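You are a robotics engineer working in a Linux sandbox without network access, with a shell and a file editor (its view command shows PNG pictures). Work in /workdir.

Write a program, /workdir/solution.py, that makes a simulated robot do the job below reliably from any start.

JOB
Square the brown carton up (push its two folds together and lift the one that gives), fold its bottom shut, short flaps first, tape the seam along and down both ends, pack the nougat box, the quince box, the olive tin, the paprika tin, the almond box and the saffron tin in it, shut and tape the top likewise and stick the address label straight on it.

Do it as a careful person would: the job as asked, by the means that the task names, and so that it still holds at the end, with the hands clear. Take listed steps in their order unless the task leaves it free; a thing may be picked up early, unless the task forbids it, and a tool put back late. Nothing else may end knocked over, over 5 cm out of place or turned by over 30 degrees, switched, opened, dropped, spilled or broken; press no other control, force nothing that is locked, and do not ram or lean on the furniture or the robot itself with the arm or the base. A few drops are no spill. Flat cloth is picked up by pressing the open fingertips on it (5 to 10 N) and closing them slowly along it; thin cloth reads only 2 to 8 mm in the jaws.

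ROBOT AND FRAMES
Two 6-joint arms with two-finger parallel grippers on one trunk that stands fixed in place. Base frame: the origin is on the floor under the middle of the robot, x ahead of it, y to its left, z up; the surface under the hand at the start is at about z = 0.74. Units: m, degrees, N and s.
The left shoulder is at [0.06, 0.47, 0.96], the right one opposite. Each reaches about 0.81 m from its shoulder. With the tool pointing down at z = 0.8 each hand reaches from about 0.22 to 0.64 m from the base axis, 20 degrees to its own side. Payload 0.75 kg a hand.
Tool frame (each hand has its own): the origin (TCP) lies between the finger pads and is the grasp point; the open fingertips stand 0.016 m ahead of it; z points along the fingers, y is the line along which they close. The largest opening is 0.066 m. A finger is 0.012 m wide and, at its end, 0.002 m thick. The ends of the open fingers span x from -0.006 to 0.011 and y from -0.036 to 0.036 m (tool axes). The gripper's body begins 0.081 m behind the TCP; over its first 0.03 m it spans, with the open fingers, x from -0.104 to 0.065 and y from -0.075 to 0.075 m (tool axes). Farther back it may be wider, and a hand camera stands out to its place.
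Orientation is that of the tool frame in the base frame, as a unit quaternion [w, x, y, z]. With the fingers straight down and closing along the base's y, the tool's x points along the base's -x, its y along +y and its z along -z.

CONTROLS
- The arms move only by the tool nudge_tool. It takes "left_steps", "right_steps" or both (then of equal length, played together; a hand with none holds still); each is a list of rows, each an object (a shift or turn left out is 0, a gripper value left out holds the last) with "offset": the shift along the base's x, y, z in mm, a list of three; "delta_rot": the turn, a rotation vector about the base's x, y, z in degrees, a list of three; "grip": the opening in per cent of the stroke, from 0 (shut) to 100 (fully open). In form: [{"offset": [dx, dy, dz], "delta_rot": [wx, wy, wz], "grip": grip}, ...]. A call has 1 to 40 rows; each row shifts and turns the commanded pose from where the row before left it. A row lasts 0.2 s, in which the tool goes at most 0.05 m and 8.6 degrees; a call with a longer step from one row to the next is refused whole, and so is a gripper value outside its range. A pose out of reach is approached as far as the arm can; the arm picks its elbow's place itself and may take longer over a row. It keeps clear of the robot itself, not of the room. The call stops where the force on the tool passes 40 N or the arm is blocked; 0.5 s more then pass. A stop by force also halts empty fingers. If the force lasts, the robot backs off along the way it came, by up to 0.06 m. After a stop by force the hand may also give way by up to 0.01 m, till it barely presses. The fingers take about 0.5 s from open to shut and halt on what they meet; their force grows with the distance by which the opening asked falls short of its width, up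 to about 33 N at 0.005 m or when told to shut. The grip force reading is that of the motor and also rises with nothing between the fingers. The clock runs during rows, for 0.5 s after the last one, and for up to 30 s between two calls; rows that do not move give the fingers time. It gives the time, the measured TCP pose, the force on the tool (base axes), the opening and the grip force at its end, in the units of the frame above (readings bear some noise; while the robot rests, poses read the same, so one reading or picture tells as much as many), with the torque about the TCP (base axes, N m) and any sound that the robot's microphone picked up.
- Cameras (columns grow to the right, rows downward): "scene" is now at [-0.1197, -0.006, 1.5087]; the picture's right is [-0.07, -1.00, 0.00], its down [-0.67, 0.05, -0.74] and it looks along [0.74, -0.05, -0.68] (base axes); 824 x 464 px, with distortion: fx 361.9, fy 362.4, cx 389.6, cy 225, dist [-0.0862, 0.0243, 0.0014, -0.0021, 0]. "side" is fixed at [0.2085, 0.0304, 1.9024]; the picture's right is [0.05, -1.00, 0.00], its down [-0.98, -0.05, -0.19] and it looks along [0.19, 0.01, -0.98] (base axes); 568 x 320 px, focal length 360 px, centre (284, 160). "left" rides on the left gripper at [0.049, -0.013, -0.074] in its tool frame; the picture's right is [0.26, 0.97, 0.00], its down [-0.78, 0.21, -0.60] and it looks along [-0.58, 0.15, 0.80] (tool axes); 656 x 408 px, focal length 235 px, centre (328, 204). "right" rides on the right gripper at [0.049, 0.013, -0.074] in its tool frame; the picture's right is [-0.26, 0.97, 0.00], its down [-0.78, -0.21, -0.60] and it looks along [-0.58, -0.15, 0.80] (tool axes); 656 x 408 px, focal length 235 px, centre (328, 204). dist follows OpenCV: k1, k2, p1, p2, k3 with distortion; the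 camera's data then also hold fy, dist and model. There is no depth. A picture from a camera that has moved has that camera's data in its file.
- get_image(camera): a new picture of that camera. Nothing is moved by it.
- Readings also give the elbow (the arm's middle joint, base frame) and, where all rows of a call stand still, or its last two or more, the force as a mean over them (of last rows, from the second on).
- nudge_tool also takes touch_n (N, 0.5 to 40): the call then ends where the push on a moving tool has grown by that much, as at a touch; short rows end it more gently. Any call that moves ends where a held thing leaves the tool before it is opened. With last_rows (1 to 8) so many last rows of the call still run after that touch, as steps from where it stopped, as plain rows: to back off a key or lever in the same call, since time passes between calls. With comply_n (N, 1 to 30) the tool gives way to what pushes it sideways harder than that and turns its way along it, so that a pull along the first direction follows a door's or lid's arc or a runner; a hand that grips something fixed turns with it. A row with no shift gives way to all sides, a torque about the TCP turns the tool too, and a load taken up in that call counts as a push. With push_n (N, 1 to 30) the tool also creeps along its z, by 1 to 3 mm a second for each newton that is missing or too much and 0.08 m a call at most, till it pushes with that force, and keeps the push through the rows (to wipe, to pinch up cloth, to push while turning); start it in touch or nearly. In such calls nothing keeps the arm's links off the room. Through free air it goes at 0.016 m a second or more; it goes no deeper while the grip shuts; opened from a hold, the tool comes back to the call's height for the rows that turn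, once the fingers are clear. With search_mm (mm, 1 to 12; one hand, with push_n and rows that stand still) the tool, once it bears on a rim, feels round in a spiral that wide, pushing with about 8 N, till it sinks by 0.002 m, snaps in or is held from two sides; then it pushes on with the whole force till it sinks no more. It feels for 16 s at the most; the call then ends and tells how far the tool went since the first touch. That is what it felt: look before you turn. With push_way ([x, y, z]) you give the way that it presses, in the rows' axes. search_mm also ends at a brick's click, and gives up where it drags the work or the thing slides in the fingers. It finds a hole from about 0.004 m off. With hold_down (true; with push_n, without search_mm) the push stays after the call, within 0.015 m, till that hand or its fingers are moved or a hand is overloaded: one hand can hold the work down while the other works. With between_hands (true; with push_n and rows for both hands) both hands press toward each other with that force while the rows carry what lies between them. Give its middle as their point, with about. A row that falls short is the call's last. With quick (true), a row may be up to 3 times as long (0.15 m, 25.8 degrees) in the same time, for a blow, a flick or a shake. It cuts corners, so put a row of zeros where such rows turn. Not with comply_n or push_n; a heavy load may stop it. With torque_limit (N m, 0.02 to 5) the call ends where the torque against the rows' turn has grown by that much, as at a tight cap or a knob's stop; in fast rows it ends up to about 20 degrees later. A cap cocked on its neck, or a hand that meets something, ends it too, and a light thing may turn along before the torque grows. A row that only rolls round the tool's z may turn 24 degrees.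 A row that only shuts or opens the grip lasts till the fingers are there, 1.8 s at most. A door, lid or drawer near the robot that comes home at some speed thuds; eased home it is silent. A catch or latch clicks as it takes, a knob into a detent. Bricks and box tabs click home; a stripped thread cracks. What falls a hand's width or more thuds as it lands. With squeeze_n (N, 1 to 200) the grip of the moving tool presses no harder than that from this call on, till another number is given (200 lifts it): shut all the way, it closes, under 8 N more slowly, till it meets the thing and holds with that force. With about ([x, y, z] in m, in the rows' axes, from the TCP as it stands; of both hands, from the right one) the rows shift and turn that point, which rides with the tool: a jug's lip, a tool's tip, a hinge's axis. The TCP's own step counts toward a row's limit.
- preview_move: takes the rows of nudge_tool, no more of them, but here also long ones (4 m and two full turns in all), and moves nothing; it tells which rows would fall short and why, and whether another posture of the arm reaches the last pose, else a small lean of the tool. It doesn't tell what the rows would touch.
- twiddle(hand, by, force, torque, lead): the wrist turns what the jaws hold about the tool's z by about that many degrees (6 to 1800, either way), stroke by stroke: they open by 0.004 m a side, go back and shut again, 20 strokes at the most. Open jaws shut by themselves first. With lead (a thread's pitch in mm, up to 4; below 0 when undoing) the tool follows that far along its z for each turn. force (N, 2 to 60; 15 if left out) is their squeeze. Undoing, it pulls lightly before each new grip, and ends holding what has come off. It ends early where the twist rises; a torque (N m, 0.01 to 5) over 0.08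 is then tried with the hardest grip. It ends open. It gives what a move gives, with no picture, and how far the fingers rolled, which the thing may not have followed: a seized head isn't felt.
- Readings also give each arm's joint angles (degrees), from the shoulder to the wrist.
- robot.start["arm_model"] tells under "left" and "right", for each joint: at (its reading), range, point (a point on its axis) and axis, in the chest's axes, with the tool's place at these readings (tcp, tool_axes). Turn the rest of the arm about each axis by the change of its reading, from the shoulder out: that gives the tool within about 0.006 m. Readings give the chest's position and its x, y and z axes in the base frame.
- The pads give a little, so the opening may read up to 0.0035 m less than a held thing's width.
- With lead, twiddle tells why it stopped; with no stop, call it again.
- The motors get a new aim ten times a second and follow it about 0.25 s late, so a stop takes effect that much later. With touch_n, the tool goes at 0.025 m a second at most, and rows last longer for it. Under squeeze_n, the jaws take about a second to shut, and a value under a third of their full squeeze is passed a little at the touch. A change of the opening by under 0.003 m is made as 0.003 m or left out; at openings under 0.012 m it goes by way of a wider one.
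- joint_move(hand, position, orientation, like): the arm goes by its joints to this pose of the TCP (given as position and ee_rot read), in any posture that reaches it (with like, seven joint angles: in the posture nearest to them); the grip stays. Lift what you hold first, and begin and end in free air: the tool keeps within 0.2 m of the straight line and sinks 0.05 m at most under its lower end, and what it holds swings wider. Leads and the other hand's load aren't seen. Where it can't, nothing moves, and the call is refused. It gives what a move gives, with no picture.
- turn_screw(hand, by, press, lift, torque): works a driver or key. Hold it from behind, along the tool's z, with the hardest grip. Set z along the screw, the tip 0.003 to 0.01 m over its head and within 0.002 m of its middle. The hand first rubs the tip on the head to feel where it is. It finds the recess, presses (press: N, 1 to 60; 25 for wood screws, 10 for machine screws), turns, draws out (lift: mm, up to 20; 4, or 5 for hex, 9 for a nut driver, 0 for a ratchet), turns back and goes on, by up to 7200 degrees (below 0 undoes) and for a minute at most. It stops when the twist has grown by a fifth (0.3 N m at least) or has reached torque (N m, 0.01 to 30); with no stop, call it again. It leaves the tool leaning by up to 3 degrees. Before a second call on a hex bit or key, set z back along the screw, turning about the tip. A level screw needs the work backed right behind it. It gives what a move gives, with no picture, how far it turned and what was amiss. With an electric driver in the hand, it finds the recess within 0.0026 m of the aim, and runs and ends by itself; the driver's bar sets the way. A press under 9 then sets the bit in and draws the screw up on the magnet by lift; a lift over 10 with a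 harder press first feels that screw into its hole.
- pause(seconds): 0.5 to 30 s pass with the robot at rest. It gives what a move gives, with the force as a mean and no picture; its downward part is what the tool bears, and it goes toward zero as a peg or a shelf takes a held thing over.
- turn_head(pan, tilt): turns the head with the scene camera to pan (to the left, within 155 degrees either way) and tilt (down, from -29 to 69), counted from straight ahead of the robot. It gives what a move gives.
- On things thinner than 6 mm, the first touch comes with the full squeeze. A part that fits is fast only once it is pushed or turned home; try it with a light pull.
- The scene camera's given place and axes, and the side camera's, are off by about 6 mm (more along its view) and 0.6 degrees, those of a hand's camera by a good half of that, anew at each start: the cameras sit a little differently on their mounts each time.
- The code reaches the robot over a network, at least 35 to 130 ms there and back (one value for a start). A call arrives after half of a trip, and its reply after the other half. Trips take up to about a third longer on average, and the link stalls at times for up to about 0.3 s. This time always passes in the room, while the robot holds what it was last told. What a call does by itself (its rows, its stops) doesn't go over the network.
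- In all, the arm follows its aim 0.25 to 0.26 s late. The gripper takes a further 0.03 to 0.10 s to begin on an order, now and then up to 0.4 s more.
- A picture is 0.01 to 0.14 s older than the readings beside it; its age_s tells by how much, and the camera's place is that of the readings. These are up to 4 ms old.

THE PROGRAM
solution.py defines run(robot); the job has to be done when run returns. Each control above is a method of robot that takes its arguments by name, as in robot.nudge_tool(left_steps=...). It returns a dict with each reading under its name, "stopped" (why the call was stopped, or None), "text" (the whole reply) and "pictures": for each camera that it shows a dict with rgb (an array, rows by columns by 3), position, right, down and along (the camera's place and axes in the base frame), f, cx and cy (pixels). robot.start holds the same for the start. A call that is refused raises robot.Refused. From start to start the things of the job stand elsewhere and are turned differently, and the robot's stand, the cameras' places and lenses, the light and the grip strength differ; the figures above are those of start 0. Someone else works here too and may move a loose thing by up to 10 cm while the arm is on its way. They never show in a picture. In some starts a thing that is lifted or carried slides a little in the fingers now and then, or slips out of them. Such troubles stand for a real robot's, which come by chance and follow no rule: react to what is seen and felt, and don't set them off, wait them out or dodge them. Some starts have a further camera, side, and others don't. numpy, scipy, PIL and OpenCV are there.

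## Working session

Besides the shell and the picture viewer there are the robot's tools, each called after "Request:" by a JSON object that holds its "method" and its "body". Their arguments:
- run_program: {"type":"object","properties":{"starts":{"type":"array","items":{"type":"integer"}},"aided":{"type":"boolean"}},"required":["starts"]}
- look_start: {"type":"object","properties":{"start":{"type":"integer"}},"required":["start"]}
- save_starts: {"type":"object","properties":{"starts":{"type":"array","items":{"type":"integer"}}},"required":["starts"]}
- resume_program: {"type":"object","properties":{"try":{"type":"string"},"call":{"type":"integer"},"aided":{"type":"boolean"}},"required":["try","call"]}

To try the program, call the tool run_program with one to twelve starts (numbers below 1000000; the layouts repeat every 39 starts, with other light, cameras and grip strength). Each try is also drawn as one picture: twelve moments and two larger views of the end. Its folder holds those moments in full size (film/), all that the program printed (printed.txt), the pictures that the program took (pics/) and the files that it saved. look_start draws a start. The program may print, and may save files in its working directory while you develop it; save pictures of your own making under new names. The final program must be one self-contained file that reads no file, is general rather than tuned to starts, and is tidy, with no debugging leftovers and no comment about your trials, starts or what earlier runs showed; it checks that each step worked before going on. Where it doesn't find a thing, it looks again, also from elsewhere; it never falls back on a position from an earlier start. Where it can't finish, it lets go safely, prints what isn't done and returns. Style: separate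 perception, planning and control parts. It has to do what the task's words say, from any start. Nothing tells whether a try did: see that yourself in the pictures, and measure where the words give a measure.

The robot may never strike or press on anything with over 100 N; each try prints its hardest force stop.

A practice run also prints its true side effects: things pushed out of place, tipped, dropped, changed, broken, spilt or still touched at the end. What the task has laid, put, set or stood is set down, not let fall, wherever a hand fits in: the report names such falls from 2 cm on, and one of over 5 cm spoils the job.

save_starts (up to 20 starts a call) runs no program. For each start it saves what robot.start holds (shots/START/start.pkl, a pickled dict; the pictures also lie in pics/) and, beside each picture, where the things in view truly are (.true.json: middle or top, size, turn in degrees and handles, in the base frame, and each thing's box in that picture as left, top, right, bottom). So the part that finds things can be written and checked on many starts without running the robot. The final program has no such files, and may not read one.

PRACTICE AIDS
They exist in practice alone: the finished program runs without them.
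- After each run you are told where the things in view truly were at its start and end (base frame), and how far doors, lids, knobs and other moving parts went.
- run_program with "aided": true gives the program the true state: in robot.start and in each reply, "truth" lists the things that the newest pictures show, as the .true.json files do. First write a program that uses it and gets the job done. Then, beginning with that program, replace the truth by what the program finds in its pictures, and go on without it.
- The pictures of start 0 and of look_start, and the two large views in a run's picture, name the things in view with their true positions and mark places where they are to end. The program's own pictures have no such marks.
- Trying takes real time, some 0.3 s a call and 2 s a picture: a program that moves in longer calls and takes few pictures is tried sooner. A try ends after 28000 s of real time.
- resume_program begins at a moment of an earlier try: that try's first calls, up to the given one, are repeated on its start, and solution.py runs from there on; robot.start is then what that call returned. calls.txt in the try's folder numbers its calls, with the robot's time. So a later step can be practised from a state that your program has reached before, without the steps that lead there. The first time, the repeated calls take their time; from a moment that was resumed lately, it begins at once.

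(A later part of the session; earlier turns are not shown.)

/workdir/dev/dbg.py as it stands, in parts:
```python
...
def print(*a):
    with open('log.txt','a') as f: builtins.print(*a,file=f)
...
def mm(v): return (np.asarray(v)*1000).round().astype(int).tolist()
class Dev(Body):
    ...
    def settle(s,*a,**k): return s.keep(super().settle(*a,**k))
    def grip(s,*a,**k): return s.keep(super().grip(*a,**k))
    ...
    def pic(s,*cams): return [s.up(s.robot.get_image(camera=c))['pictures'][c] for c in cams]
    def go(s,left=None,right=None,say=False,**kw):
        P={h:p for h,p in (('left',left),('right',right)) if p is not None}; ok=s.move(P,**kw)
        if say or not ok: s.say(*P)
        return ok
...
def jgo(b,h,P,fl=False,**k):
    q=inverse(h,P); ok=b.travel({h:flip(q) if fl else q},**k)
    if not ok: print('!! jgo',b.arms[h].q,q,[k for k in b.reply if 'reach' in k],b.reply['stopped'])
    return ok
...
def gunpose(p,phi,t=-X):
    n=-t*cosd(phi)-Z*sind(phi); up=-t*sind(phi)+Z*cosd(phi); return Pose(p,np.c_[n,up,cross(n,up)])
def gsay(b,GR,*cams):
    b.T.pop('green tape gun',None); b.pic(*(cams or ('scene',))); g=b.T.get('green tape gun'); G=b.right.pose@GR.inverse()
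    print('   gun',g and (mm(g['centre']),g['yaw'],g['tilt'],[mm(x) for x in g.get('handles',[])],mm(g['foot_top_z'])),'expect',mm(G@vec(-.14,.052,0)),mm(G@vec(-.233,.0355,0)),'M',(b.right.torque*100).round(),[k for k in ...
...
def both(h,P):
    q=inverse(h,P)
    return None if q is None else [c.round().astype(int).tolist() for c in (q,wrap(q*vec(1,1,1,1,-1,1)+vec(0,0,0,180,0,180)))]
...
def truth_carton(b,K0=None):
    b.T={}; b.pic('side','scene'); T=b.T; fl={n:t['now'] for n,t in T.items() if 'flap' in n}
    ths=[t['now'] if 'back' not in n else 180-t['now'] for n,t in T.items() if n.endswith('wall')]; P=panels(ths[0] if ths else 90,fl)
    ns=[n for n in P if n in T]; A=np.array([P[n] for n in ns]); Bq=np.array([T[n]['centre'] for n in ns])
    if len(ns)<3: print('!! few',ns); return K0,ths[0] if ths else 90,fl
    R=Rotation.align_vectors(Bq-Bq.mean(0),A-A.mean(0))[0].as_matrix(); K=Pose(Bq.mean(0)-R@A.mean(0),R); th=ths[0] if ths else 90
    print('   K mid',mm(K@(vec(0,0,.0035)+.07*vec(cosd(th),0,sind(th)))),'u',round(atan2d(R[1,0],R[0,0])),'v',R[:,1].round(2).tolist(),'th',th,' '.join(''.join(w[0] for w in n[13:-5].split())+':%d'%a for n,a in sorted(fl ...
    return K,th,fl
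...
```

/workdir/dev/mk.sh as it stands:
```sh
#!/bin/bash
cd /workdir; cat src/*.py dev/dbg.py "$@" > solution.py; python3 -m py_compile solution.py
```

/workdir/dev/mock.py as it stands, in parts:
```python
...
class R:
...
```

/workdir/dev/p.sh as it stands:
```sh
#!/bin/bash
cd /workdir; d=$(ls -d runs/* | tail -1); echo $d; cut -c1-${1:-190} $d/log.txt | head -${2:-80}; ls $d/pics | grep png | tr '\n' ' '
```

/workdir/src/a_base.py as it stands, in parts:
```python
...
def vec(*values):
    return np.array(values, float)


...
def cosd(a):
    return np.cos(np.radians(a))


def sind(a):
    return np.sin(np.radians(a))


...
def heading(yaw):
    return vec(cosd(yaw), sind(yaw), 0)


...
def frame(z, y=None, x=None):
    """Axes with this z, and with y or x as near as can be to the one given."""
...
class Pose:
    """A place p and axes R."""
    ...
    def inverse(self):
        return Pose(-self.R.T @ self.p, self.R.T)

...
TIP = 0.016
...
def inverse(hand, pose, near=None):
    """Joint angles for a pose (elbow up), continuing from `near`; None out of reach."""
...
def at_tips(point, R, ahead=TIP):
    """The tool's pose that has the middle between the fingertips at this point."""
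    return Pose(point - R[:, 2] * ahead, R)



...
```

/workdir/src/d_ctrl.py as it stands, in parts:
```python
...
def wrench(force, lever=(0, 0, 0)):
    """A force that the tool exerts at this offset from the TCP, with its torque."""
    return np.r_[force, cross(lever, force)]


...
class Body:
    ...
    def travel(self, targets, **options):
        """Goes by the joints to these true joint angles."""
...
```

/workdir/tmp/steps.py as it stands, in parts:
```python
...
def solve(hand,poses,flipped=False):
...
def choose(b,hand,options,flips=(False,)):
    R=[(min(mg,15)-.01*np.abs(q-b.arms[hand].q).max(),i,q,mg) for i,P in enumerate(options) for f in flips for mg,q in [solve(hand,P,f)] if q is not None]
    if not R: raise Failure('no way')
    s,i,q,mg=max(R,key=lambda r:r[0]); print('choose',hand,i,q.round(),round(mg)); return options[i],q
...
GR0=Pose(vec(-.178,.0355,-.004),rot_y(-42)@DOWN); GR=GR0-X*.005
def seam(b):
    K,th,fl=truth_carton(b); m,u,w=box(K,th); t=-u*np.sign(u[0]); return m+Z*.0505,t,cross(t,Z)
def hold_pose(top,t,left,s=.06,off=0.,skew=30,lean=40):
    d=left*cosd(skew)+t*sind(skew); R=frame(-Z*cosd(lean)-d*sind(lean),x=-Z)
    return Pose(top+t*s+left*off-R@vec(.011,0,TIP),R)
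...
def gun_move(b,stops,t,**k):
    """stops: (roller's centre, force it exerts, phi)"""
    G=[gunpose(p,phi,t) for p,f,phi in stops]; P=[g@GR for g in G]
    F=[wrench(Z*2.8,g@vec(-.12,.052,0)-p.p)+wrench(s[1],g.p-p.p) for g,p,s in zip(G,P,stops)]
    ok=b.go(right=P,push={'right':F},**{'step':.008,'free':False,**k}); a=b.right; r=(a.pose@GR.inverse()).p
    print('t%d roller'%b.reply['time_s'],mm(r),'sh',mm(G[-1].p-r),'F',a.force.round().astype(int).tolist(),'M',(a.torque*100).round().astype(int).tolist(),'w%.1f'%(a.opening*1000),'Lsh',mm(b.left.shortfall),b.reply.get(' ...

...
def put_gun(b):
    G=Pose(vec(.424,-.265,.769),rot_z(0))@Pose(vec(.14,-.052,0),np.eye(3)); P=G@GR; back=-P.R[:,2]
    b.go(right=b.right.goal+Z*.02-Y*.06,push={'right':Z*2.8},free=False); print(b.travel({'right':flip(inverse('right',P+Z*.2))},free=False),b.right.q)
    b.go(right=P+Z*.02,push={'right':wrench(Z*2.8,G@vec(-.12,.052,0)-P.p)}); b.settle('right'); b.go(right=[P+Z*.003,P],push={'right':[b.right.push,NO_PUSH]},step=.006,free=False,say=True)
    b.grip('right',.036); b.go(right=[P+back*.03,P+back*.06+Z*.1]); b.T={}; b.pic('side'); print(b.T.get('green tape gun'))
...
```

View /workdir/tmp/a.png

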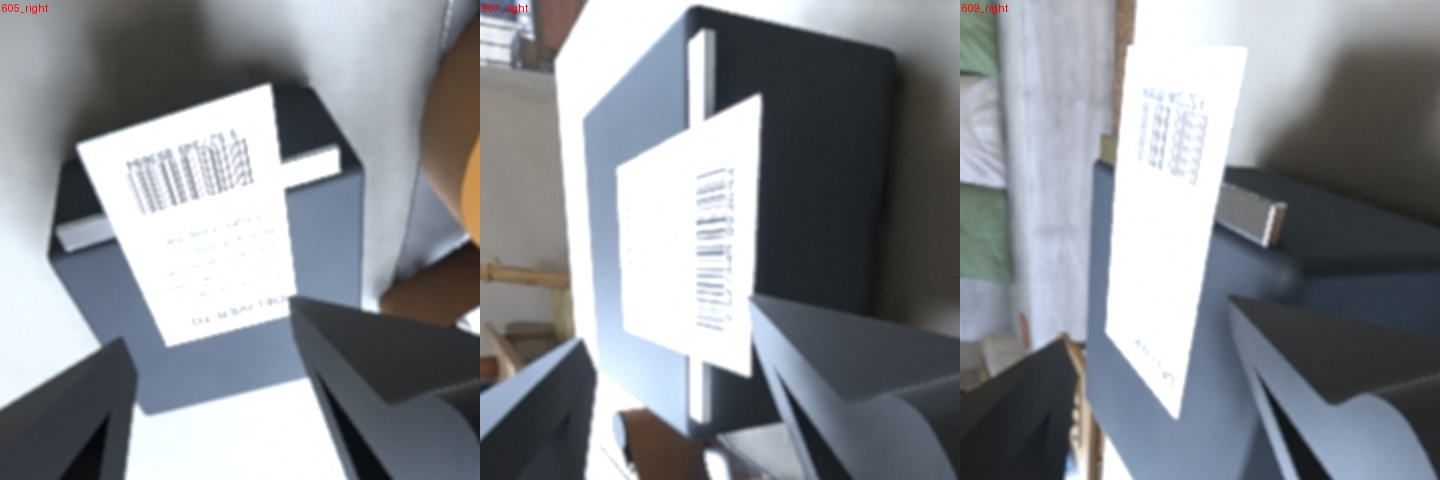

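```bash
cd /workdir; cat >> tmp/steps.py <<'EOF'

def pin(b,skew=25):
    top,t,left=seam(b); H=hold_pose(top,t,left,.04,.053,skew,45); print(both('left',H))
    b.go(left=[b.left.goal,b.left.goal+Z*.015+left*.03,H+Z*.012],push={'left':0*Z}); b.grip('left',.012); top,t,left=seam(b); H=hold_pose(top,t,left,.04,.053,skew,45)
    b.go(left=[H+Z*.004,H,H],push={'left':[0*Z,-Z*3,wrench(-Z*15,H.R[:,2]*TIP)]},free=False,say=True)
def tape_near(b):
    top,t,left=seam(b)
    for S in ([(top+t*.03+Z*.012,-Z*4+t*2,48)],[(top+t*.108+Z*.012,-Z*4+t*2,40)],[(top+t*.123+Z*.012,t*2,39),(top+t*.125,t*1-Z*2,38),(top+t*.123-Z*.015,-Z*2,38)],[(top+t*.12-Z*.02,-Z*2-t*3,38),(top+t*.12-Z*.055,-Z*2-t*3,38)]):
        gun_move(b,S,t); b.pic('side','scene')
    gun_move(b,[(top+t*.135-Z*.05,0*t,42),(top+t*.145-Z*.02,0*t,44),(top+t*.14+Z*.06,0*t,48)],t,step=.015)
def lsay(b,*cams):
    b.T.pop('address label',None); b.pic(*(cams or ('scene','side'))); t=b.T.get('address label'); print('   label',t and (mm(t['centre']),mm(t['size']),t['yaw'],t['tilt'],mm(t['foot_top_z'])))
def label_pick(b,c,yaw,pitch=35):
    h=heading(yaw+90); tip=c-h*.033; opts=[]
    for s in (1,-1):
        P=at_tips(tip,frame(h*cosd(pitch)-Z*sind(pitch),y=s*Z)); opts.append([P-h*.035+Z*.06,P-h*.035,P,P+h*.023+Z*.057,P+h*.023+Z*.12])
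    P,q=choose(b,'right',opts,(False,True)); b.travel({'right':q},grip={'right':.03}); b.go(right=P[1]); b.settle('right'); b.go(right=P[2],step=.01); b.settle('right'); b.pic('right')
    print(b.grip('right',0,squeeze_n=200)); b.pic('right'); b.go(right=P[3],step=.006,free=False,say=True); lsay(b,'scene','side','right'); b.go(right=P[4],step=.015,say=True); lsay(b,'scene','side','right')
    return np.sign(P[0].R[2,1])
def label_stick(b,s,pitch=25):
    top,t,left=seam(b); u=-t; c=top-left*.034; R=frame(u*cosd(pitch)-Z*sind(pitch),y=s*Z)
    P=[at_tips(c+u*(.045-.078*cosd(a))+Z*(.078*sind(a)+.003),R) for a in (30,20,10,0)]; print(solve('right',[P[0]+Z*.06]+P),solve('right',[P[0]+Z*.06]+P,True))
    b.travel({'right':inverse('right',P[0]+Z*.07,b.right.q)}); b.go(right=P[0]+Z*.015); b.settle('right'); lsay(b)
    b.go(right=P,step=.005,free=False,say=True); lsay(b,'scene','side','right')
    RL=frame(-Z*cosd(35)-left*sind(35),x=-Z); W=lambda a:Pose(c+u*a-RL@vec(.011,0,TIP),RL); f=wrench(-Z*4,RL[:,2]*TIP)
    jgo(b,'left',W(.02)+Z*.06,grip={'left':.02}); b.go(left=W(.02)+Z*.008); b.settle('left'); b.go(left=[W(.02),W(.02)],push={'left':[0*Z,f]},step=.004,free=False,say=True); lsay(b,'scene','side','left')
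    b.grip('right',.008); b.go(right=P[-1]-u*.04+Z*.004,step=.005,free=False,say=True); b.go(right=P[-1]-u*.07+Z*.08); lsay(b,'scene','side','left')
    b.go(left=[W(-.03),W(.03)],step=.008,free=False,say=True); b.go(left=[W(.03),W(.03)+Z*.1+left*.05],push={'left':0*Z}); lsay(b,'scene','side','left')
EOF
cat > tmp/e.py <<'EOF'
def run(robot):
    b=Dev(robot)
    pin(b); tape_near(b); b.go(left=[b.left.goal,b.left.goal+Z*.03+Y*.03,b.left.goal+Z*.08+Y*.1],push={'left':0*Z}); put_gun(b); K,th,fl=truth_carton(b)
    assert MOCK or min(fl.values())>80
    b.go(right=b.right.goal+Z*.05)
    s=label_pick(b,vec(.437,-.415,.815),-90); label_stick(b,s)
EOF
dev/mk.sh tmp/steps.py tmp/e.py; python3 dev/mock.py 17 "0.399,0.001,36,1" 068 697; cut -c1-200 /tmp/mock/log.txt | grep -v "K mid\|label"
```

```text
mock ok 51 calls 76 s hull {} []
[[69, 26, 106, -70, 29, 98], [69, 26, 106, 110, -29, -82]]
t3 l:[326, 36, 821] sh[7, -14, 41] F[0, 0, 0] w12.0  
t7 roller [364, -19, 844] sh [11, 2, 11] F [0, 0, 0] M [0, 0, 0] w66.0 Lsh [7, -14, 41] 
t10 roller [302, -67, 837] sh [10, 4, 18] F [0, 0, 0] M [0, 0, 0] w66.0 Lsh [7, -14, 41] 
t12 roller [296, -74, 811] sh [3, 3, 17] F [0, 0, 0] M [0, 0, 0] w66.0 Lsh [7, -14, 41] 
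t13 roller [309, -72, 777] sh [-7, 3, 11] F [0, 0, 0] M [0, 0, 0] w66.0 Lsh [7, -14, 41] 
t16 roller [290, -79, 907] sh [-5, -2, -4] F [0, 0, 0] M [0, 0, 0] w66.0 Lsh [7, -14, 41] 
True [  46.9  -10.   129.   127.2  -39.5 -100.2]
t32 r:[384, -280, 765] sh[-3, -1, 0] F[0, 0, 0] w66.0  
{'name': 'green tape gun', 'centre': [0.424, -0.265, 0.769], 'yaw': 0.0, 'tilt': 0, 'foot_top_z': [0, 0]}
choose right 1 [  23.  -10.  163.   37.  -31. -110.] 5
0.0
t49 r:[418, -414, 886] sh[-4, -1, -5] F[0, 0, 0] w0.0  
t50 r:[417, -414, 951] sh[-3, -1, -6] F[0, 0, 0] w0.0  
(np.float64(15.508278304929725), array([  59.9,   15.5,  115.5, -121.4,   25.5,   44.7])) (np.float64(15.508278304929718), array([  59.9,   15.5,  115.5,   58.6,  -25.5, -135.3]))
t59 r:[375, -56, 836] sh[6, 1, 17] F[0, 0, 0] w0.0  
t66 l:[430, -8, 831] sh[5, -7, 31] F[0, 0, 0] w20.0  
t69 r:[344, -78, 851] sh[4, 0, 6] F[0, 0, 0] w8.0  
t73 l:[441, -6, 842] sh[2, -2, 21] F[0, 0, 0] w20.0  
```

Request:
{"method": "resume_program", "body": {"try": "068_start17", "call": 517, "aided": true}}

```text
start 17: the program crashed; ended at 735 s after 35 calls; force stops 0; side effects: none; picture: runs/069_start17/film.png
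truly, at the start (base frame, m): brown carton middle [0.406, 0.068, 0.742], turned -90.0 degrees; nougat box middle [0.415, 0.449, 0.762], turned 79.0 degrees; brown carton inside top [0.363, 0.068, 0.813], turned -90.0 degrees; quince box middle [0.484, 0.383, 0.767], turned 79.0 degrees; olive tin middle [0.503, 0.485, 0.765], turned 79.0 degrees; paprika tin middle [0.56, 0.358, 0.77], turned 79.0 degrees; almond box middle [0.582, 0.469, 0.768], turned 79.0 degrees; saffron tin middle [0.634, 0.401, 0.762], turned 79.0 degrees; address label middle [0.437, -0.415, 0.815], turned -90.0 degrees; brown carton back bottom flap middle [0.322, -0.072, 0.751], turned to 0.0 degrees (shut 90.0, open 0.0); brown carton front bottom flap middle [0.322, 0.068, 0.742], turned to 0.0 degrees (shut 90.0, open 0.0); brown carton left bottom flap middle [0.326, 0.103, 0.748], turned to 0.0 degrees (shut 90.0, open 0.0); brown carton back wall middle [0.405, -0.072, 0.751], turned to 178.0 degrees (shut 90.0, open 0.0); brown carton left wall middle [0.406, 0.103, 0.748], turned to 2.0 degrees (shut 90.0, open 0.0); goods board middle [0.513, 0.43, 0.745], turned 79.0 degrees; brown carton back top flap middle [0.489, -0.072, 0.751], turned to 0.0 degrees (shut 90.0, open 0.0)
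truly, at the end (base frame, m): brown carton middle [0.357, 0.059, 0.79], turned 36.0 degrees; nougat box middle [0.446, 0.033, 0.759], turned -56.0 degrees; brown carton inside top [0.399, 0.0, 0.748], turned 36.0 degrees; quince box middle [0.422, -0.023, 0.76], turned 116.0 degrees; olive tin middle [0.339, -0.014, 0.762], turned -58.0 degrees; paprika tin middle [0.38, 0.032, 0.763], turned 125.0 degrees; almond box middle [0.411, -0.025, 0.795], turned 126.0 degrees; saffron tin middle [0.38, 0.033, 0.795], turned -55.0 degrees; address label middle [0.437, -0.415, 0.815], turned -90.0 degrees; brown carton front top flap middle [0.37, 0.04, 0.865], turned to 40.6 degrees (shut 90.0, open 0.0); green tape gun middle [0.418, -0.266, 0.769], turned 3.0 degrees; brown carton right top flap middle [0.456, 0.042, 0.837], turned to 85.7 degrees (shut 90.0, open 0.0); brown carton left top flap middle [0.341, -0.041, 0.837], turned to 85.7 degrees (shut 90.0, open 0.0); brown carton back top flap middle [0.428, -0.04, 0.866], turned to 38.9 degrees (shut 90.0, open 0.0); brown carton right wall middle [0.485, 0.063, 0.79], turned to 89.9 degrees (shut 90.0, open 0.0); brown carton front bottom flap middle [0.377, 0.03, 0.742], turned to 90.0 degrees (shut 90.0, open 0.0)
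truly, parts that move: brown carton back bottom flap turns from 90 (shut) to 0 (open) degrees: 0 at the start, 0 to 90.1 on the way, 90.1 at the end; brown carton front bottom flap turns from 90 (shut) to 0 (open) degrees: 0 at the start, 0 to 90.1 on the way, 90 at the end; brown carton left bottom flap turns from 90 (shut) to 0 (open) degrees: 0 at the start, 0 to 89.9 on the way, 89.7 at the end; brown carton back wall turns from 90 (shut) to 0 (open) degrees: 178 at the start, 90.1 to 178 on the way, 90.1 at the end; brown carton left wall turns from 90 (shut) to 0 (open) degrees: 2 at the start, 2 to 89.9 on the way, 89.9 at the end; brown carton back top flap turns from 90 (shut) to 0 (open) degrees: 0 at the start, -74.6 to 90.4 on the way, 38.9 at the end; brown carton left top flap turns from 90 (shut) to 0 (open) degrees: -1.2 at the start, -1.2 to 135.6 on the way, 85.7 at the end; brown carton right top flap turns from 90 (shut) to 0 (open) degrees: -1.3 at the start, -1.3 to 135.9 on the way, 85.7 at the end
Traceback (most recent call last):
  File "solution.py", line 801, in run
    assert MOCK or min(fl.values())>80
           ^^^^^^^^^^^^^^^^^^^^^^^^^^^
AssertionError
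```

```bash
cd /workdir; dev/p.sh 170; python3 - <<'EOF'
from PIL import Image, ImageDraw
import glob
P='runs/069_start17/pics/'
S=sorted(glob.glob(P+'*side.png'))[1:7]; C=sorted(glob.glob(P+'*scene.png'))[2:8]
W=Image.new('RGB',(1440,520))
for j,(F,b) in enumerate(((S,(225,85,355,225)),(C,(290,60,440,222)))):
  for i,f in enumerate(F):
    im=Image.open(f).convert('RGB').crop(b); im=im.resize((240,260),Image.LANCZOS); ImageDraw.Draw(im).text((2,2),f[-14:],fill=(255,0,0)); W.paste(im,(240*i,260*j))
W.save('tmp/a.png')
EOF
```

```text
runs/069_start17
   K mid [399, 0, 790] u 36 v [0.0, 0.0, 1.0] th 89.9 bt:90 ft:90 lb:89 lt:90 rt:90 err 1 8
[[68, 26, 106, -71, 28, 99], [68, 26, 106, 109, -28, -81]]
   K mid [399, 1, 790] u 36 v [0.0, -0.0, 1.0] th 89.9 bt:86 fb:90 ft:86 lb:89 lt:89 rt:89 err 1 8
t704 l:[333, 23, 857] sh[-1, -1, 2] F[4, -2, 18] w11.4  
   K mid [399, 1, 790] u 36 v [0.0, -0.0, 1.0] th 89.9 bt:86 fb:90 ft:90 lb:89 lt:90 rt:90 err 1 8
t707 roller [368, -18, 847] sh [6, 1, 5] F [3, 2, 0] M [5, -19, 0] w22.1 Lsh [-1, -1, 2] 
t711 roller [302, -69, 837] sh [10, 7, 15] F [3, 1, -4] M [-12, 26, 2] w22.1 Lsh [-2, -1, 2] 
t713 roller [297, -74, 821] sh [2, 2, 4] F [-1, 1, -1] M [-18, 20, -5] w22.1 Lsh [-1, -1, 2] 
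t715 roller [302, -72, 784] sh [-1, 3, 1] F [-2, -2, -1] M [-43, 44, -2] w22.1 Lsh [-1, -1, 2] 
t718 roller [287, -80, 901] sh [-2, -1, -1] F [0, 0, -6] M [-12, 17, -5] w22.1 Lsh [-1, 0, 2] 
True [  46.4   -9.7  130.7  127.8  -39.3 -100.1]
t731 r:[382, -282, 765] sh[-1, 1, 0] F[-2, -2, 3] w22.1  
{'name': 'green tape gun', 'centre': [0.418, -0.266, 0.769], 'size': [0.307, 0.125, 0.058], 'yaw': 3.0, 'tilt': 0, 'foot_top_z': [0.74, 0.798], 'handles': [[0.325, -0.287
   K mid [399, 0, 790] u 36 v [0.0, -0.0, 1.0] th 89.9 bt:38 fb:90 ft:40 lt:85 rt:85 err 1 7
581_side.png 582_scene.png 585_side.png 586_scene.png 588_side.png 589_scene.png 591_side.png 592_scene.png 594_side.png 595_scene.png 597_side.png 598_scene.png 600_side.png 601_scene.png 613_side.png 614_side.png 615_scene.png 
```

View /workdir/tmp/a.png

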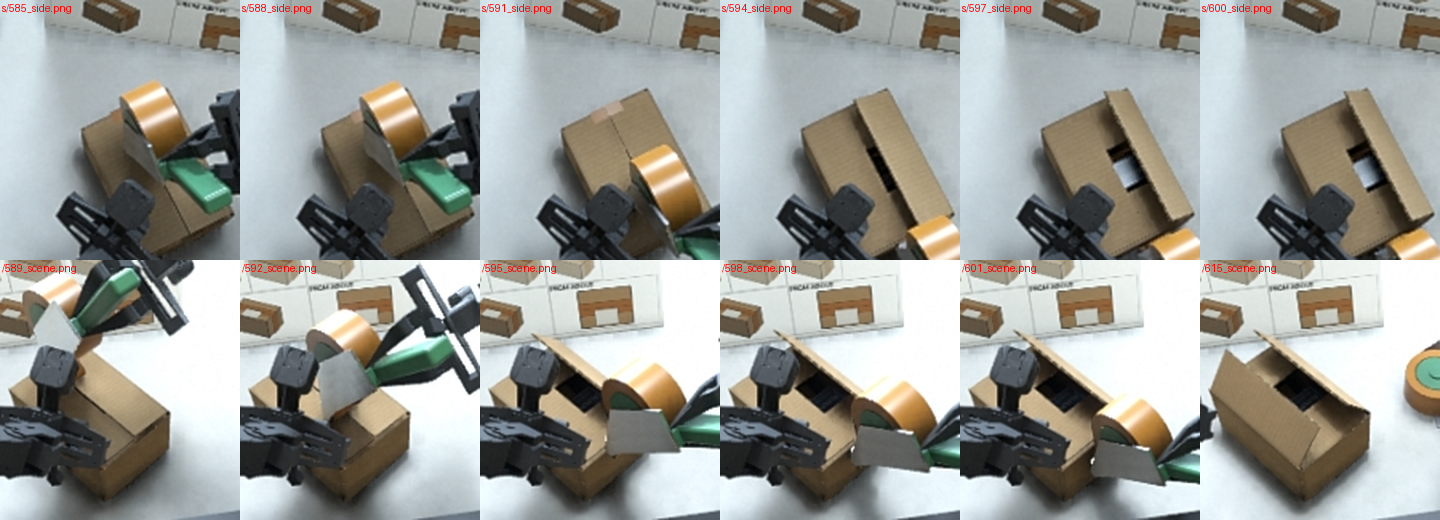

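```bash
cd /workdir; grep -n " 67[6-9]\.\| 68[0-9]\." runs/069_start17/calls.txt | cut -c1-60; cat >> tmp/steps.py <<'EOF'

GR=GR0; PW,PT=5,7
def tape_far(b):
    top,t,left=seam(b); p=top-t*.135-Z*.045; wall=top-t*(.108+.012)-Z*.045
    jgo(b,'right',gunpose(p+Z*.095,60,t)@GR,free=False)
    gun_move(b,[(wall-t*.015+Z*.095,0*t,60),(wall-t*.015,0*t,60)],t,step=.02,free=True); b.settle('right'); gsay(b,GR,'scene','right')
    gun_move(b,[(wall,0*t,60),(wall,t*PW,60),(wall+Z*.04,t*PW,60)],t)
    gun_move(b,[(top-t*.108+(-t*cosd(a)+Z*sind(a))*.012,(t*cosd(a)*PW-Z*sind(a)*PT),60) for a in (0,30,60,90)],t)
    gun_move(b,[(top-t*.04+Z*.012,-Z*PT,56)],t); gsay(b,GR,'scene','right')
def tape_near(b):
    top,t,left=seam(b)
    for S in ([(top+t*.03+Z*.012,-Z*PT+t*2,48)],[(top+t*.1+Z*.012,-Z*PT+t*2,40)],[(top+t*.108+(t*sind(a)+Z*cosd(a))*.012,-t*sind(a)*PW-Z*cosd(a)*PT*.7+(t*cosd(a)-Z*sind(a))*2,38) for a in (0,30,60,90)],[(top+t*.12-Z*.055,-Z*2-t*PW,38)]):
        gun_move(b,S,t); b.pic('side','scene')
    gun_move(b,[(top+t*.135-Z*.05,0*t,42),(top+t*.145-Z*.02,0*t,44),(top+t*.14+Z*.06,0*t,48)],t,step=.015)
EOF
sed -i 's/^    pin(b); tape_near/    tape_far(b); pin(b); tape_near/' tmp/e.py; dev/mk.sh tmp/steps.py tmp/e.py; python3 dev/mock.py 17 "0.399,0.001,36,1" 068 679
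```

```text
506:506 676.0 s nudge_tool
507:507 678.6 s nudge_tool
508:508 678.7 s get_image
509:509 678.8 s get_image
510:510 681.4 s nudge_tool
511:511 682.6 s joint_move
512:512 686.4 s nudge_tool
513:513 688.3 s nudge_tool
514:514 689.1 s nudge_tool
515:515 689.9 s nudge_tool
mock ok 61 calls 94 s hull {} []
```

Request:
{"method": "resume_program", "body": {"try": "069_start17", "call": 507, "aided": true}}

```text
start 17: the program ran to its end; ended at 781 s after 103 calls; force stops 0; side effects: none; picture: runs/070_start17/film.png
truly, at the start (base frame, m): brown carton middle [0.406, 0.068, 0.742], turned -90.0 degrees; nougat box middle [0.415, 0.449, 0.762], turned 79.0 degrees; brown carton inside top [0.363, 0.068, 0.813], turned -90.0 degrees; quince box middle [0.484, 0.383, 0.767], turned 79.0 degrees; olive tin middle [0.503, 0.485, 0.765], turned 79.0 degrees; paprika tin middle [0.56, 0.358, 0.77], turned 79.0 degrees; almond box middle [0.582, 0.469, 0.768], turned 79.0 degrees; saffron tin middle [0.634, 0.401, 0.762], turned 79.0 degrees; address label middle [0.437, -0.415, 0.815], turned -90.0 degrees; brown carton back bottom flap middle [0.322, -0.072, 0.751], turned to 0.0 degrees (shut 90.0, open 0.0); brown carton front bottom flap middle [0.322, 0.068, 0.742], turned to 0.0 degrees (shut 90.0, open 0.0); brown carton left bottom flap middle [0.326, 0.103, 0.748], turned to 0.0 degrees (shut 90.0, open 0.0); brown carton back wall middle [0.405, -0.072, 0.751], turned to 178.0 degrees (shut 90.0, open 0.0); brown carton left wall middle [0.406, 0.103, 0.748], turned to 2.0 degrees (shut 90.0, open 0.0); goods board middle [0.513, 0.43, 0.745], turned 79.0 degrees; brown carton back top flap middle [0.489, -0.072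, 0.751], turned to 0.0 degrees (shut 90.0, open 0.0)
truly, at the end (base frame, m): brown carton middle [0.343, 0.047, 0.79], turned 34.0 degrees; address label middle [0.403, -0.046, 0.841], turned -57.0 degrees; brown carton left top flap middle [0.324, -0.052, 0.834], turned to 90.0 degrees (shut 90.0, open 0.0); brown carton right top flap middle [0.442, 0.026, 0.834], turned to 90.0 degrees (shut 90.0, open 0.0); brown carton back top flap middle [0.403, -0.043, 0.838], turned to 90.3 degrees (shut 90.0, open 0.0); brown carton front top flap middle [0.363, 0.017, 0.838], turned to 90.3 degrees (shut 90.0, open 0.0); brown carton left wall middle [0.294, -0.072, 0.79], turned to 89.9 degrees (shut 90.0, open 0.0); brown carton back wall middle [0.423, -0.073, 0.79], turned to 90.1 degrees (shut 90.0, open 0.0); brown carton right wall middle [0.472, 0.046, 0.79], turned to 89.9 degrees (shut 90.0, open 0.0); brown carton left bottom flap middle [0.324, -0.052, 0.745], turned to 89.7 degrees (shut 90.0, open 0.0); green tape gun middle [0.431, -0.268, 0.769], turned -1.0 degrees; carton leaflet middle [0.725, 0.01, 0.873], turned -90.0 degrees; label feeder middle [0.475, -0.415, 0.777], turned -90.0 degrees
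truly, parts that move: brown carton back bottom flap turns from 90 (shut) to 0 (open) degrees: 0 at the start, 0 to 90.1 on the way, 90 at the end; brown carton front bottom flap turns from 90 (shut) to 0 (open) degrees: 0 at the start, 0 to 90.1 on the way, 90 at the end; brown carton left bottom flap turns from 90 (shut) to 0 (open) degrees: 0 at the start, 0 to 89.9 on the way, 89.7 at the end; brown carton back wall turns from 90 (shut) to 0 (open) degrees: 178 at the start, 90.1 to 178 on the way, 90.1 at the end; brown carton left wall turns from 90 (shut) to 0 (open) degrees: 2 at the start, 2 to 89.9 on the way, 89.9 at the end; brown carton back top flap turns from 90 (shut) to 0 (open) degrees: 0 at the start, -74.6 to 90.4 on the way, 90.3 at the end; brown carton left top flap turns from 90 (shut) to 0 (open) degrees: -1.2 at the start, -1.2 to 135.6 on the way, 90 at the end; brown carton right top flap turns from 90 (shut) to 0 (open) degrees: -1.3 at the start, -1.3 to 135.9 on the way, 90 at the end
```

```bash
cd /workdir; dev/p.sh 150 | grep -v "K mid"
```

```text
runs/070_start17
t688 roller [508, 77, 790] sh [1, 2, 5] F [1, 2, -3] M [-14, 21, 2] w22.1 Lsh [-2, 0, 2] 
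   gun ([490, 66, 950], 35.0, 90, [[437, 30, 1020]], [786, 1113]) expect [489, 64, 949] [440, 29, 1021] M [-9. 17.  5.] []
t693 roller [489, 71, 827] sh [7, 0, 8] F [3, 3, -7] M [23, -22, 6] w22.1 Lsh [-2, 0, 2] 
t695 roller [489, 61, 834] sh [-3, 2, 18] F [10, 8, -4] M [41, -51, 8] w22.4 Lsh [-2, 0, 2] 
t697 roller [443, 19, 848] sh [-12, 4, 4] F [12, 9, 2] M [0, 4, -1] w22.6 Lsh [-2, 0, 2] 
   gun ([416, 1, 994], 35.0, 91, [[357, -39, 1058]], [834, 1155]) expect [415, 0, 993] [361, -36, 1061] M [ 0.  4. -1.] []
[[68, 26, 106, -71, 28, 99], [68, 26, 106, 109, -28, -81]]
t706 l:[334, 24, 857] sh[-1, -2, 2] F[-1, 0, 23] w11.7  
t709 roller [368, -17, 847] sh [6, 0, 5] F [3, 2, 3] M [27, -49, 7] w22.4 Lsh [-1, -2, 2] 
t712 roller [311, -58, 846] sh [7, 0, 6] F [3, 2, 2] M [38, -53, 6] w22.4 Lsh [-1, -2, 2] 
t714 roller [308, -64, 848] sh [-7, -5, -7] F [-2, -1, 2] M [-5, -6, -4] w22.1 Lsh [-1, -2, 2] 
t716 roller [318, -49, 819] sh [-16, -21, -34] F [-1, 1, 10] M [99, -125, 12] w26.0 Lsh [-1, -2, 2] 
t719 roller [287, -78, 900] sh [-1, -3, 1] F [-1, 0, -7] M [-12, 16, -5] w22.1 Lsh [-1, -2, 3] 
True [  46.    -8.8  129.7  127.9  -39.2 -100.6]
t733 r:[385, -283, 765] sh[1, 1, 0] F[-1, -2, 2] w21.8  
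{'name': 'green tape gun', 'centre': [0.431, -0.268, 0.769], 'size': [0.307, 0.125, 0.058], 'yaw': -1.0, 'tilt': 0, 'foot_top_z': [0.74, 0.798], 'hand
choose right 1 [  23.  -10.  163.   37.  -31. -110.] 5
0.0
t750 r:[415, -415, 882] sh[-2, 0, -1] F[0, 0, -2] w0.0  
   label ([454, -415, 849], [60, 90, 0], -91.0, 41, [820, 878])
t752 r:[416, -415, 946] sh[-2, 0, -2] F[0, 0, -1] w0.0  
   label ([455, -417, 913], [60, 90, 0], -91.0, 42, [883, 942])
(np.float64(16.008423254367123), array([  60. ,   15.9,  115.7, -121.8,   26. ,   45.4])) (np.float64(16.00842325436713), array([  60. ,   15.9,  115.
   label ([427, -25, 883], [60, 90, 0], -55.0, 31, [860, 906])
t762 r:[382, -56, 854] sh[-2, 1, -4] F[-3, -3, 7] w0.0  
   label ([422, -31, 846], [60, 90, 0], -55.0, 3, [839, 852])
t770 l:[434, -17, 859] sh[1, 1, 0] F[-2, 3, 9] w19.8  
   label ([422, -31, 846], [60, 90, 0], -55.0, 1, [839, 852])
t774 r:[347, -79, 852] sh[0, 0, 2] F[0, 2, -2] w8.1  
   label ([421, -32, 841], [60, 90, 0], -55.0, 0, [839, 842])
t779 l:[430, -22, 859] sh[13, 12, 1] F[-6, 1, 6] w20.0  
   label ([403, -46, 841], [60, 90, 0], -57.0, 0, [839, 842])
571_side.png 572_scene.png 580_scene.png 581_right.png 585_scene.png 586_right.png 587_side.png 588_scene.png 591_side.png 592_scene.png 594_side.png 595_scene.png 597_side.png 598_scene.png 600_side.png 601_scene.png 603_side.png 604_scene.png 606_side.png 607_scene.png 619_side.png 620_side.png 621_scene.png 630_right.png 632_right.png 634_scene.png 635_side.png 636_right.png 638_scene.png 639_side.png 640_right.png 641_side.png 642_scene.png 648_scene.png 649_side.png 651_scene.png 652_side.png 653_right.png 660_scene.png 661_side.png 662_left.png 666_scene.png 667_side.png 668_left.png 671_scene.png 672_side.png 673_left.png 
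```

View /workdir/runs/070_start17/film.png

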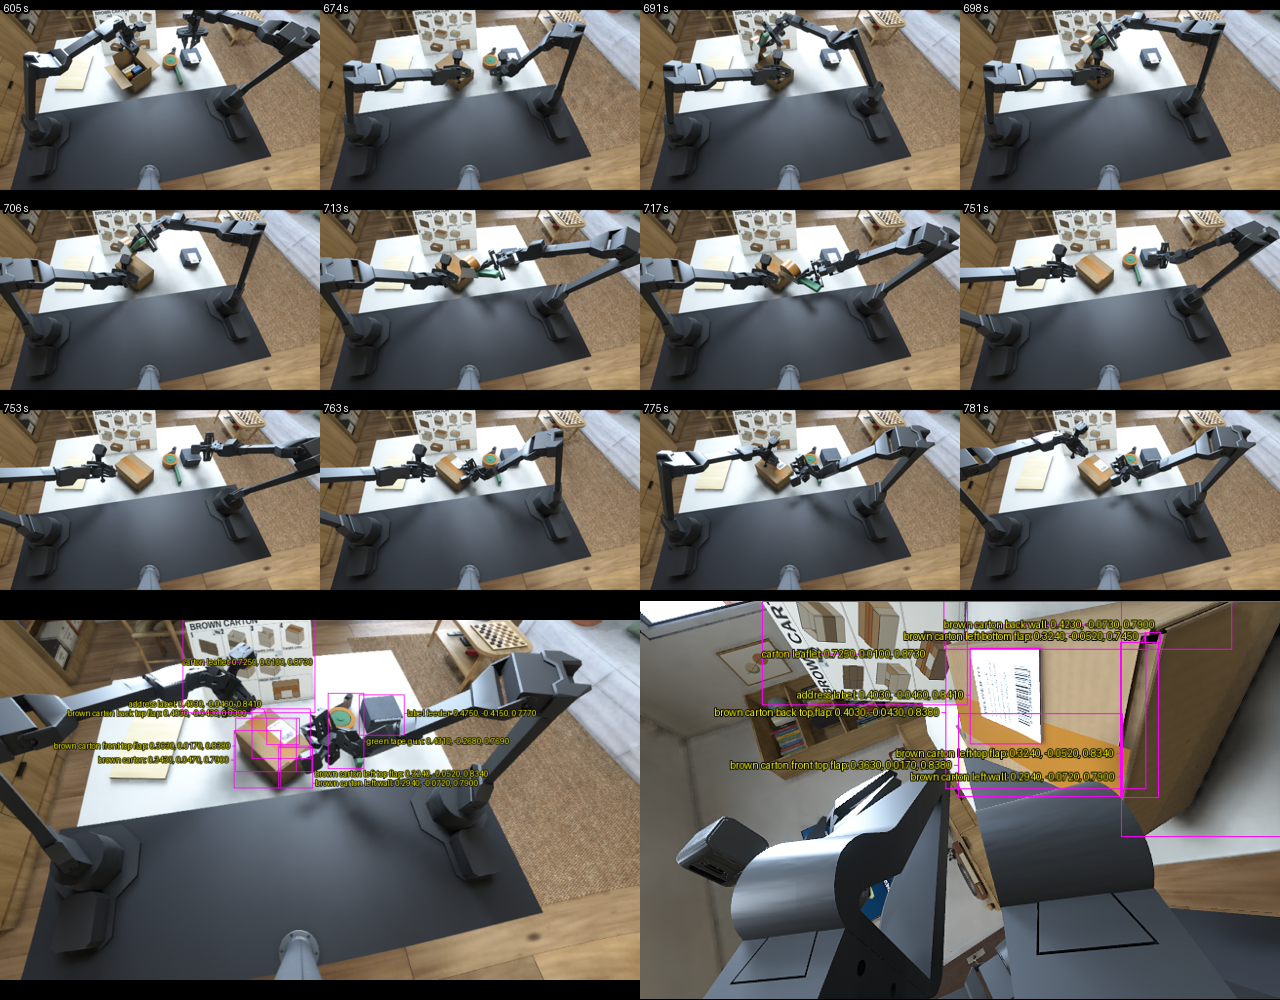

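```bash
cd /workdir; cat dev/vis0.py dev/calfit.py dev/camfit.py dev/top.py; python3 - <<'EOF'
import pickle,json
s=pickle.load(open('shots/3/start.pkl','rb')); print([k for k in s]); print({k:(v if k!='rgb' else v.shape) for k,v in s['pictures']['scene'].items()}); print({k:(v if k!='rgb' else v.shape) for k,v in s['pictures']['left'].items()})
EOF
ls runs/070_start17 runs/070_start17/pics | head -20
```

```text
import numpy as np, cv2, itertools
from scipy.ndimage import map_coordinates
SG=np.array(list(itertools.product([-1,1],repeat=3)),float)
EDGES=[(a,i,j) for a in range(3) for i in (-1,1) for j in (-1,1)]
def project(P,R,p,f,c=(328,204)):
    X=(P-p)@R; return X[...,:2]/np.maximum(X[...,2:],0.01)*f+c
def hidden(P,eye,boxes,eps=4e-4):
    """rays eye->P that hit any box (anywhere along the ray)"""
    out=np.zeros(len(P),bool)
    for c,A,h in boxes:
        o=(eye-c)@A; d=(P-eye)@A; d=np.where(np.abs(d)<1e-9,1e-9,d); hh=np.maximum(h-eps,1e-5)
        t1,t2=(-hh-o)/d,(hh-o)/d; out|=np.minimum(t1,t2).max(1)<np.maximum(t1,t2).min(1)
    return out
def outline(boxes,eye,step=0.006):
    P,T,N=[],[],[]
    for c,A,h in boxes:
        o=(eye-c)@A
        for a,i,j in EDGES:
            b,d=(a+1)%3,(a+2)%3
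            if (i*o[b]>h[b])==(j*o[d]>h[d]): continue
            n=int(2*h[a]/step)
            if n<1: continue
            s=(np.arange(n)+.5)/n*2-1; m=c+A[:,b]*i*h[b]+A[:,d]*j*h[d]
            nn=np.cross(A[:,a],m-eye); nn/=np.linalg.norm(nn); nn*=np.sign(nn@(m-c))
            P.append(m+s[:,None]*A[:,a]*h[a]); T.append(np.tile(A[:,a],(n,1))); N.append(np.tile(nn,(n,1)))
    P,T,N=map(np.concatenate,(P,T,N)); k=~hidden(P+N*0.002,eye,boxes,0)
    return P[k],T[k],N[k]
def find_edges(score,valid,uv,n,W):
    s=np.arange(-W-4,W+5); g=uv[:,None]+n[:,None]*s[None,:,None]; co=[g[...,1],g[...,0]]
    V=map_coordinates(score,co,order=1,mode='nearest'); ok=map_coordinates(valid,co,order=1,cval=0)>0.99
    k=np.array([1,1,1,.7,0,-.7,-1,-1,-1])/3.7
    sw=np.lib.stride_tricks.sliding_window_view
    D=sw(V,9,1)@k*sw(ok,9,1).all(-1); i=(D*(1-0.3*np.abs(s[4:-4])/W)).argmax(1); r=np.arange(len(uv))
    w=sw(V,9,1)[r,i]; hi,lo=w[:,:2].mean(1),w[:,-2:].mean(1)
    off=np.clip((w[:,2:-2]-lo[:,None])/np.maximum(hi-lo,1e-3)[:,None],0,1).sum(1)-2.5
    return uv+n*(s[4:-4][i]+off)[:,None],D[r,i]
import sys,glob; sys.path.insert(0,'/workdir/dev')
from kin import *
from vis0 import *
import pickle
from scipy.optimize import least_squares
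np.set_printoptions(precision=2,suppress=True,linewidth=200)
def vr(w): return Rot.from_rotvec(np.radians(w)).as_matrix()
def rv(R): return np.degrees(Rot.from_matrix(R).as_rotvec())
def q2R(q): return Rot.from_quat(np.roll(q,-1)).as_matrix()
def flat(c,yaw):
    A=Rz(yaw); c=np.array([c[0],c[1],0.74]); out=[]
    for u0,u1,z0,z1,v in ((-.105,.105,.0015,.0015,.1185),(.105,.245,.002,.0075,.1145),(-.105,.035,.0055,.0105,.1145),(.035,.245,.0105,.0105,.1185)):
        B=A@Ry(-np.degrees((z1-z0)/(u1-u0))); m=c+A@[(u0+u1)/2,0,(z0+z1)/2]
        out+=[(m,B,np.array([(u1-u0)/2,.048,.0015])),(m,B,np.array([(u1-u0)/2-.0025,v,.0015]))]
    return out
def levers(h,q):
    def hs(q):
        p,R,e,w=fk(h,q); return np.array([e[2],w[2],(w+R[:,2]*0.1)[2]])
    return np.array([(hs(q+np.eye(6)[j]*0.01)-hs(q))/np.radians(0.01) for j in range(6)])
if __name__=='__main__':
  for run in sys.argv[1:]:
    DD=pickle.load(open(f'/workdir/runs/{run}/cal.pkl','rb'))
    c=[t for d in DD for t in d['truth'] if t['name']=='brown carton'][0]; BX=flat(c['centre'],c['yaw'])
    for h in ('left','right'):
        D=[d for d in DD if d['h']==h]; fs=sorted(glob.glob(f'/workdir/runs/{run}/pics/*_{h}.png'))[1:]
        for d,f in zip(D,fs):
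            c=d['cam']; d['R']=q2R(d['rot']); d['p']=np.array(d['p']); d['q6']=ik(h,d['p'],d['R'])
            d['Rc']=d['R'].T@np.c_[c['right'],c['down'],c['along']]; d['pc']=d['R'].T@(np.array(c['position'])-d['p']); d['L']=levers(h,d['q6']); d['e']=d['q6']-ik(h,*d['cmd'])
            im=cv2.imread(f); d['im']=im; im=im.astype(np.float32)+8
            d['s']=np.clip((im[...,2]-im[...,0])/np.maximum(im.mean(2),60)/0.45,-0.1,1); d['v']=(im.max(2)>85).astype(np.float32)
        def true(x,d,model):
            q=d['q6']+x[6:12]*(model>0)
            if model>1: q=q-x[12:18]*d['L'][:,2]*5
            if model>2: q=q+x[18:24]*np.tanh(d['e']*10)
            return fk(h,q)[:2]
        def cam(x,d,model):
            p,R=true(x,d,model); return R@vr(x[:3])@d['Rc'],p+R@(d['pc']+x[3:6]/1000),d['cam']['f']
        def fit(x,model,fs):
            def res(x):
                o=[((project(d['P'],*cam(x,d,model))-d['uv'])*d['n']).sum(1) for d in D]
                return np.r_[np.concatenate(o),x[:3]/(0.4 if model else 10)*2,x[3:6]/(3 if model else 30)*2,x[6:]/3]
            r=least_squares(res,x,loss='cauchy',f_scale=fs,max_nfev=12); return r.x,np.median(np.abs(r.fun))*1.48,len(r.fun)
        x=np.zeros(24)
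        for W in (40,25,12,6,4):
            for d in D:
                C=cam(x,d,3); P,T,N=outline(BX,C[1],0.008); uv=project(P,*C); n=project(P+N*1e-4,*C)-uv; t=project(P+T*1e-4,*C)-uv; t=t[:,::-1]*[1,-1]; t/=np.linalg.norm(t,axis=1)[:,None]+1e-9; n=t*np.sign((t*n).sum(1))[:,None]
                m,s=find_edges(d['s'],d['v'],uv,n,W); k=(s>0.5)&((P-C[1])@C[0][:,2]>0.03); d['P'],d['uv'],d['n']=P[k],m[k],n[k]
            x,e,n=fit(x,3,max(W/6,0.7))
        print(run,h,n)
        for model in (0,1,2,3):
            y,e,n=fit(x*(np.arange(24)<6*model+6),model,0.7); print('  m',model,'rms %.2f'%e,'cam',y[:6],*([y[6*k:6*k+6] for k in range(1,model+1)]))
        E=np.array([np.r_[(true(y,d,3)[0]-d['p'])*1000,rv(true(y,d,3)[1]@d['R'].T)] for d in D]); print('     err mean',E.mean(0),'sd',E.std(0))
        pickle.dump((y,[{k:v for k,v in d.items() if k not in('im','s','v')} for d in D]),open(f'/workdir/tmp/cal_{run}_{h}.pkl','wb'))
        ims=[]
        for d in D[:6]:
            C=cam(y,d,3); im=d['im'].copy()
            for u in project(outline(BX,C[1],0.008)[0],*C): cv2.circle(im,tuple(np.clip(u,-999,999).round().astype(int).tolist()),1,(0,0,255),-1)
            ims.append(im)
        cv2.imwrite(f'/workdir/tmp/ov_{h}.png',np.vstack([np.hstack(ims[:2]),np.hstack(ims[2:4])]))
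import numpy as np, json, pickle, itertools
from scipy.spatial.transform import Rotation as Rot
from scipy.optimize import least_squares
np.set_printoptions(precision=2,suppress=True,linewidth=200)
def corners(t):
    a=np.radians(t['yaw']); R=np.array([[np.cos(a),-np.sin(a),0],[np.sin(a),np.cos(a),0],[0,0,1]])
    return np.array([np.array(t['centre'])+R@(np.array(s)*t['size'])/2 for s in itertools.product([-1,1],repeat=3)])
def proj(c,P,dr=np.zeros(3),dp=np.zeros(3)):
    R=Rot.from_rotvec(np.radians(dr)).as_matrix()@np.c_[c['right'],c['down'],c['along']]
    X=(P-np.array(c['position'])-dp)@R; x=X[:,:2]/X[:,2:]
    if 'dist' in c:
        k1,k2,p1,p2,k3=c['dist']; r2=(x**2).sum(1,keepdims=True); a,b=x[:,:1],x[:,1:]
        x=x*(1+k1*r2+k2*r2**2)+np.c_[2*p1*a*b+p2*(r2+2*a*a),p1*(r2+2*b*b)+2*p2*a*b]
    return x*[c['f'],c.get('fy',c['f'])]+[c['cx'],c['cy']]
if __name__=='__main__':
  for cam in ('left','scene'):
    for s in range(0,39,2):
        c=json.load(open(f'shots/{s}/pics/000_{cam}.json')); T=json.load(open(f'shots/{s}/pics/000_{cam}.true.json'))['things']
        W,H=(656,408) if cam=='left' else (824,464)
        T=[t for t in T if 'box' in t and 'size' in t and t['box'][0]>0 and t['box'][1]>0 and t['box'][2]<W and t['box'][3]<H and 'carton' not in t['name']]
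        if len(T)<3: continue
        def res(x):
            o=[]
            for t in T:
                u=proj(c,corners(t),x[:3],x[3:]/1000); o+=list(np.r_[u.min(0),u.max(0)]-t['box'])
            return np.r_[o,x[3:]/30]
        r=least_squares(res,np.zeros(6),loss='soft_l1'); print(cam,s,len(T),r.x,np.sqrt(np.mean(r.fun**2)).round(2),np.sqrt(np.mean(res(np.zeros(6))**2)).round(2))
import numpy as np, json, cv2, sys
sys.path.insert(0,'/workdir/dev')
from camfit import proj
from PIL import Image
def top(png,z=0.74,res=0.003,xr=(0.1,0.9),yr=(-0.7,0.7)):
    c=json.load(open(png[:-4]+'.json')); im=np.array(Image.open(png).convert('RGB'))
    xs=np.arange(xr[1],xr[0],-res); ys=np.arange(yr[1],yr[0],-res)
    P=np.stack(np.meshgrid(xs,ys,indexing='ij'),-1).reshape(-1,2); P=np.c_[P,np.full(len(P),z)]
    u=proj(c,P).reshape(len(xs),len(ys),2).astype(np.float32)
    o=cv2.remap(im,u[...,0]-.5,u[...,1]-.5,cv2.INTER_LINEAR)
    for x in np.arange(0.2,0.9,0.1):
        for y in np.arange(-0.6,0.7,0.1): cv2.circle(o,(int((yr[1]-y)/res),int((xr[1]-x)/res)),2 if abs(y)<1e-6 or abs(x-0.4)<1e-6 else 1,(255,0,255),-1)
    return o
if __name__=='__main__':
    for k in range(2):
        ims=[top(f'/workdir/shots/{s}/pics/000_side.png',res=0.0032) for s in range(20*k,min(39,20*k+20))]
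        for i,im in enumerate(ims): cv2.putText(im,str(20*k+i),(5,20),0,0.7,(255,255,0),2)
        while len(ims)<20: ims.append(ims[0]*0)
        Image.fromarray(np.vstack([np.hstack(ims[i:i+4]) for i in range(0,20,4)])).save(f'/workdir/tmp/m{k}.png')
['stopped', 'text', 'time_s', 'left_position', 'left_ee_rot', 'left_ft_force', 'left_ft_torque', 'left_gripper_width', 'left_grip_force', 'left_joint angles', 'left_elbow', 'right_position', 'right_ee_rot', 'right_ft_force', 'right_ft_torque', 'right_gripper_width', 'right_grip_force', 'right_joint angles', 'right_elbow', 'chest position', 'chest axes', 'head pan, tilt', 'pictures', 'arm_model']
{'position': array([-0.1278, -0.0226,  1.5   ]), 'right': array([-0.2741, -0.9617,  0.    ]), 'down': array([-0.7182,  0.2047, -0.6651]), 'along': array([ 0.6396, -0.1823, -0.7468]), 'f': 408.9, 'cx': 389.6, 'cy': 225.0, 'fy': 409.5, 'dist': array([-0.0862,  0.0243,  0.0014, -0.0021,  0.    ]), 'model': 'radial', 'age_s': 0.034, 'rgb': (464, 824, 3)}
{'position': array([0.3454, 0.3322, 1.0582]), 'right': array([-0.2558,  0.9666,  0.0114]), 'down': array([0.7878, 0.2017, 0.5819]), 'along': array([ 0.5602,  0.1579, -0.8132]), 'f': 235.1, 'cx': 328.0, 'cy': 204.0, 'age_s': 0.016, 'rgb': (408, 656, 3)}
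runs/070_start17:
calls.txt
film
film.png
log.txt
pics
printed.txt
solution.py
state.pkl

runs/070_start17/pics:
571_side.json
571_side.png
572_scene.json
572_scene.png
580_scene.json
580_scene.png
581_right.json
581_right.png
585_scene.json
```

```bash
cd /workdir; python3 - <<'EOF'
from PIL import Image, ImageDraw
import glob
S=[0,2,5,8,11,15,20,24,29,33,35,38]
W=Image.new('RGB',(1500,1128))
for i,s in enumerate(S):
    f=glob.glob(f'shots/{s}/pics/*scene.png')[0]; im=Image.open(f).convert('RGB').resize((500,282),Image.LANCZOS); ImageDraw.Draw(im).text((2,2),str(s),fill=(255,0,0)); W.paste(im,(500*(i%3),282*(i//3)))
W.save('tmp/a.png')
EOF
```

```text
(no output)
```

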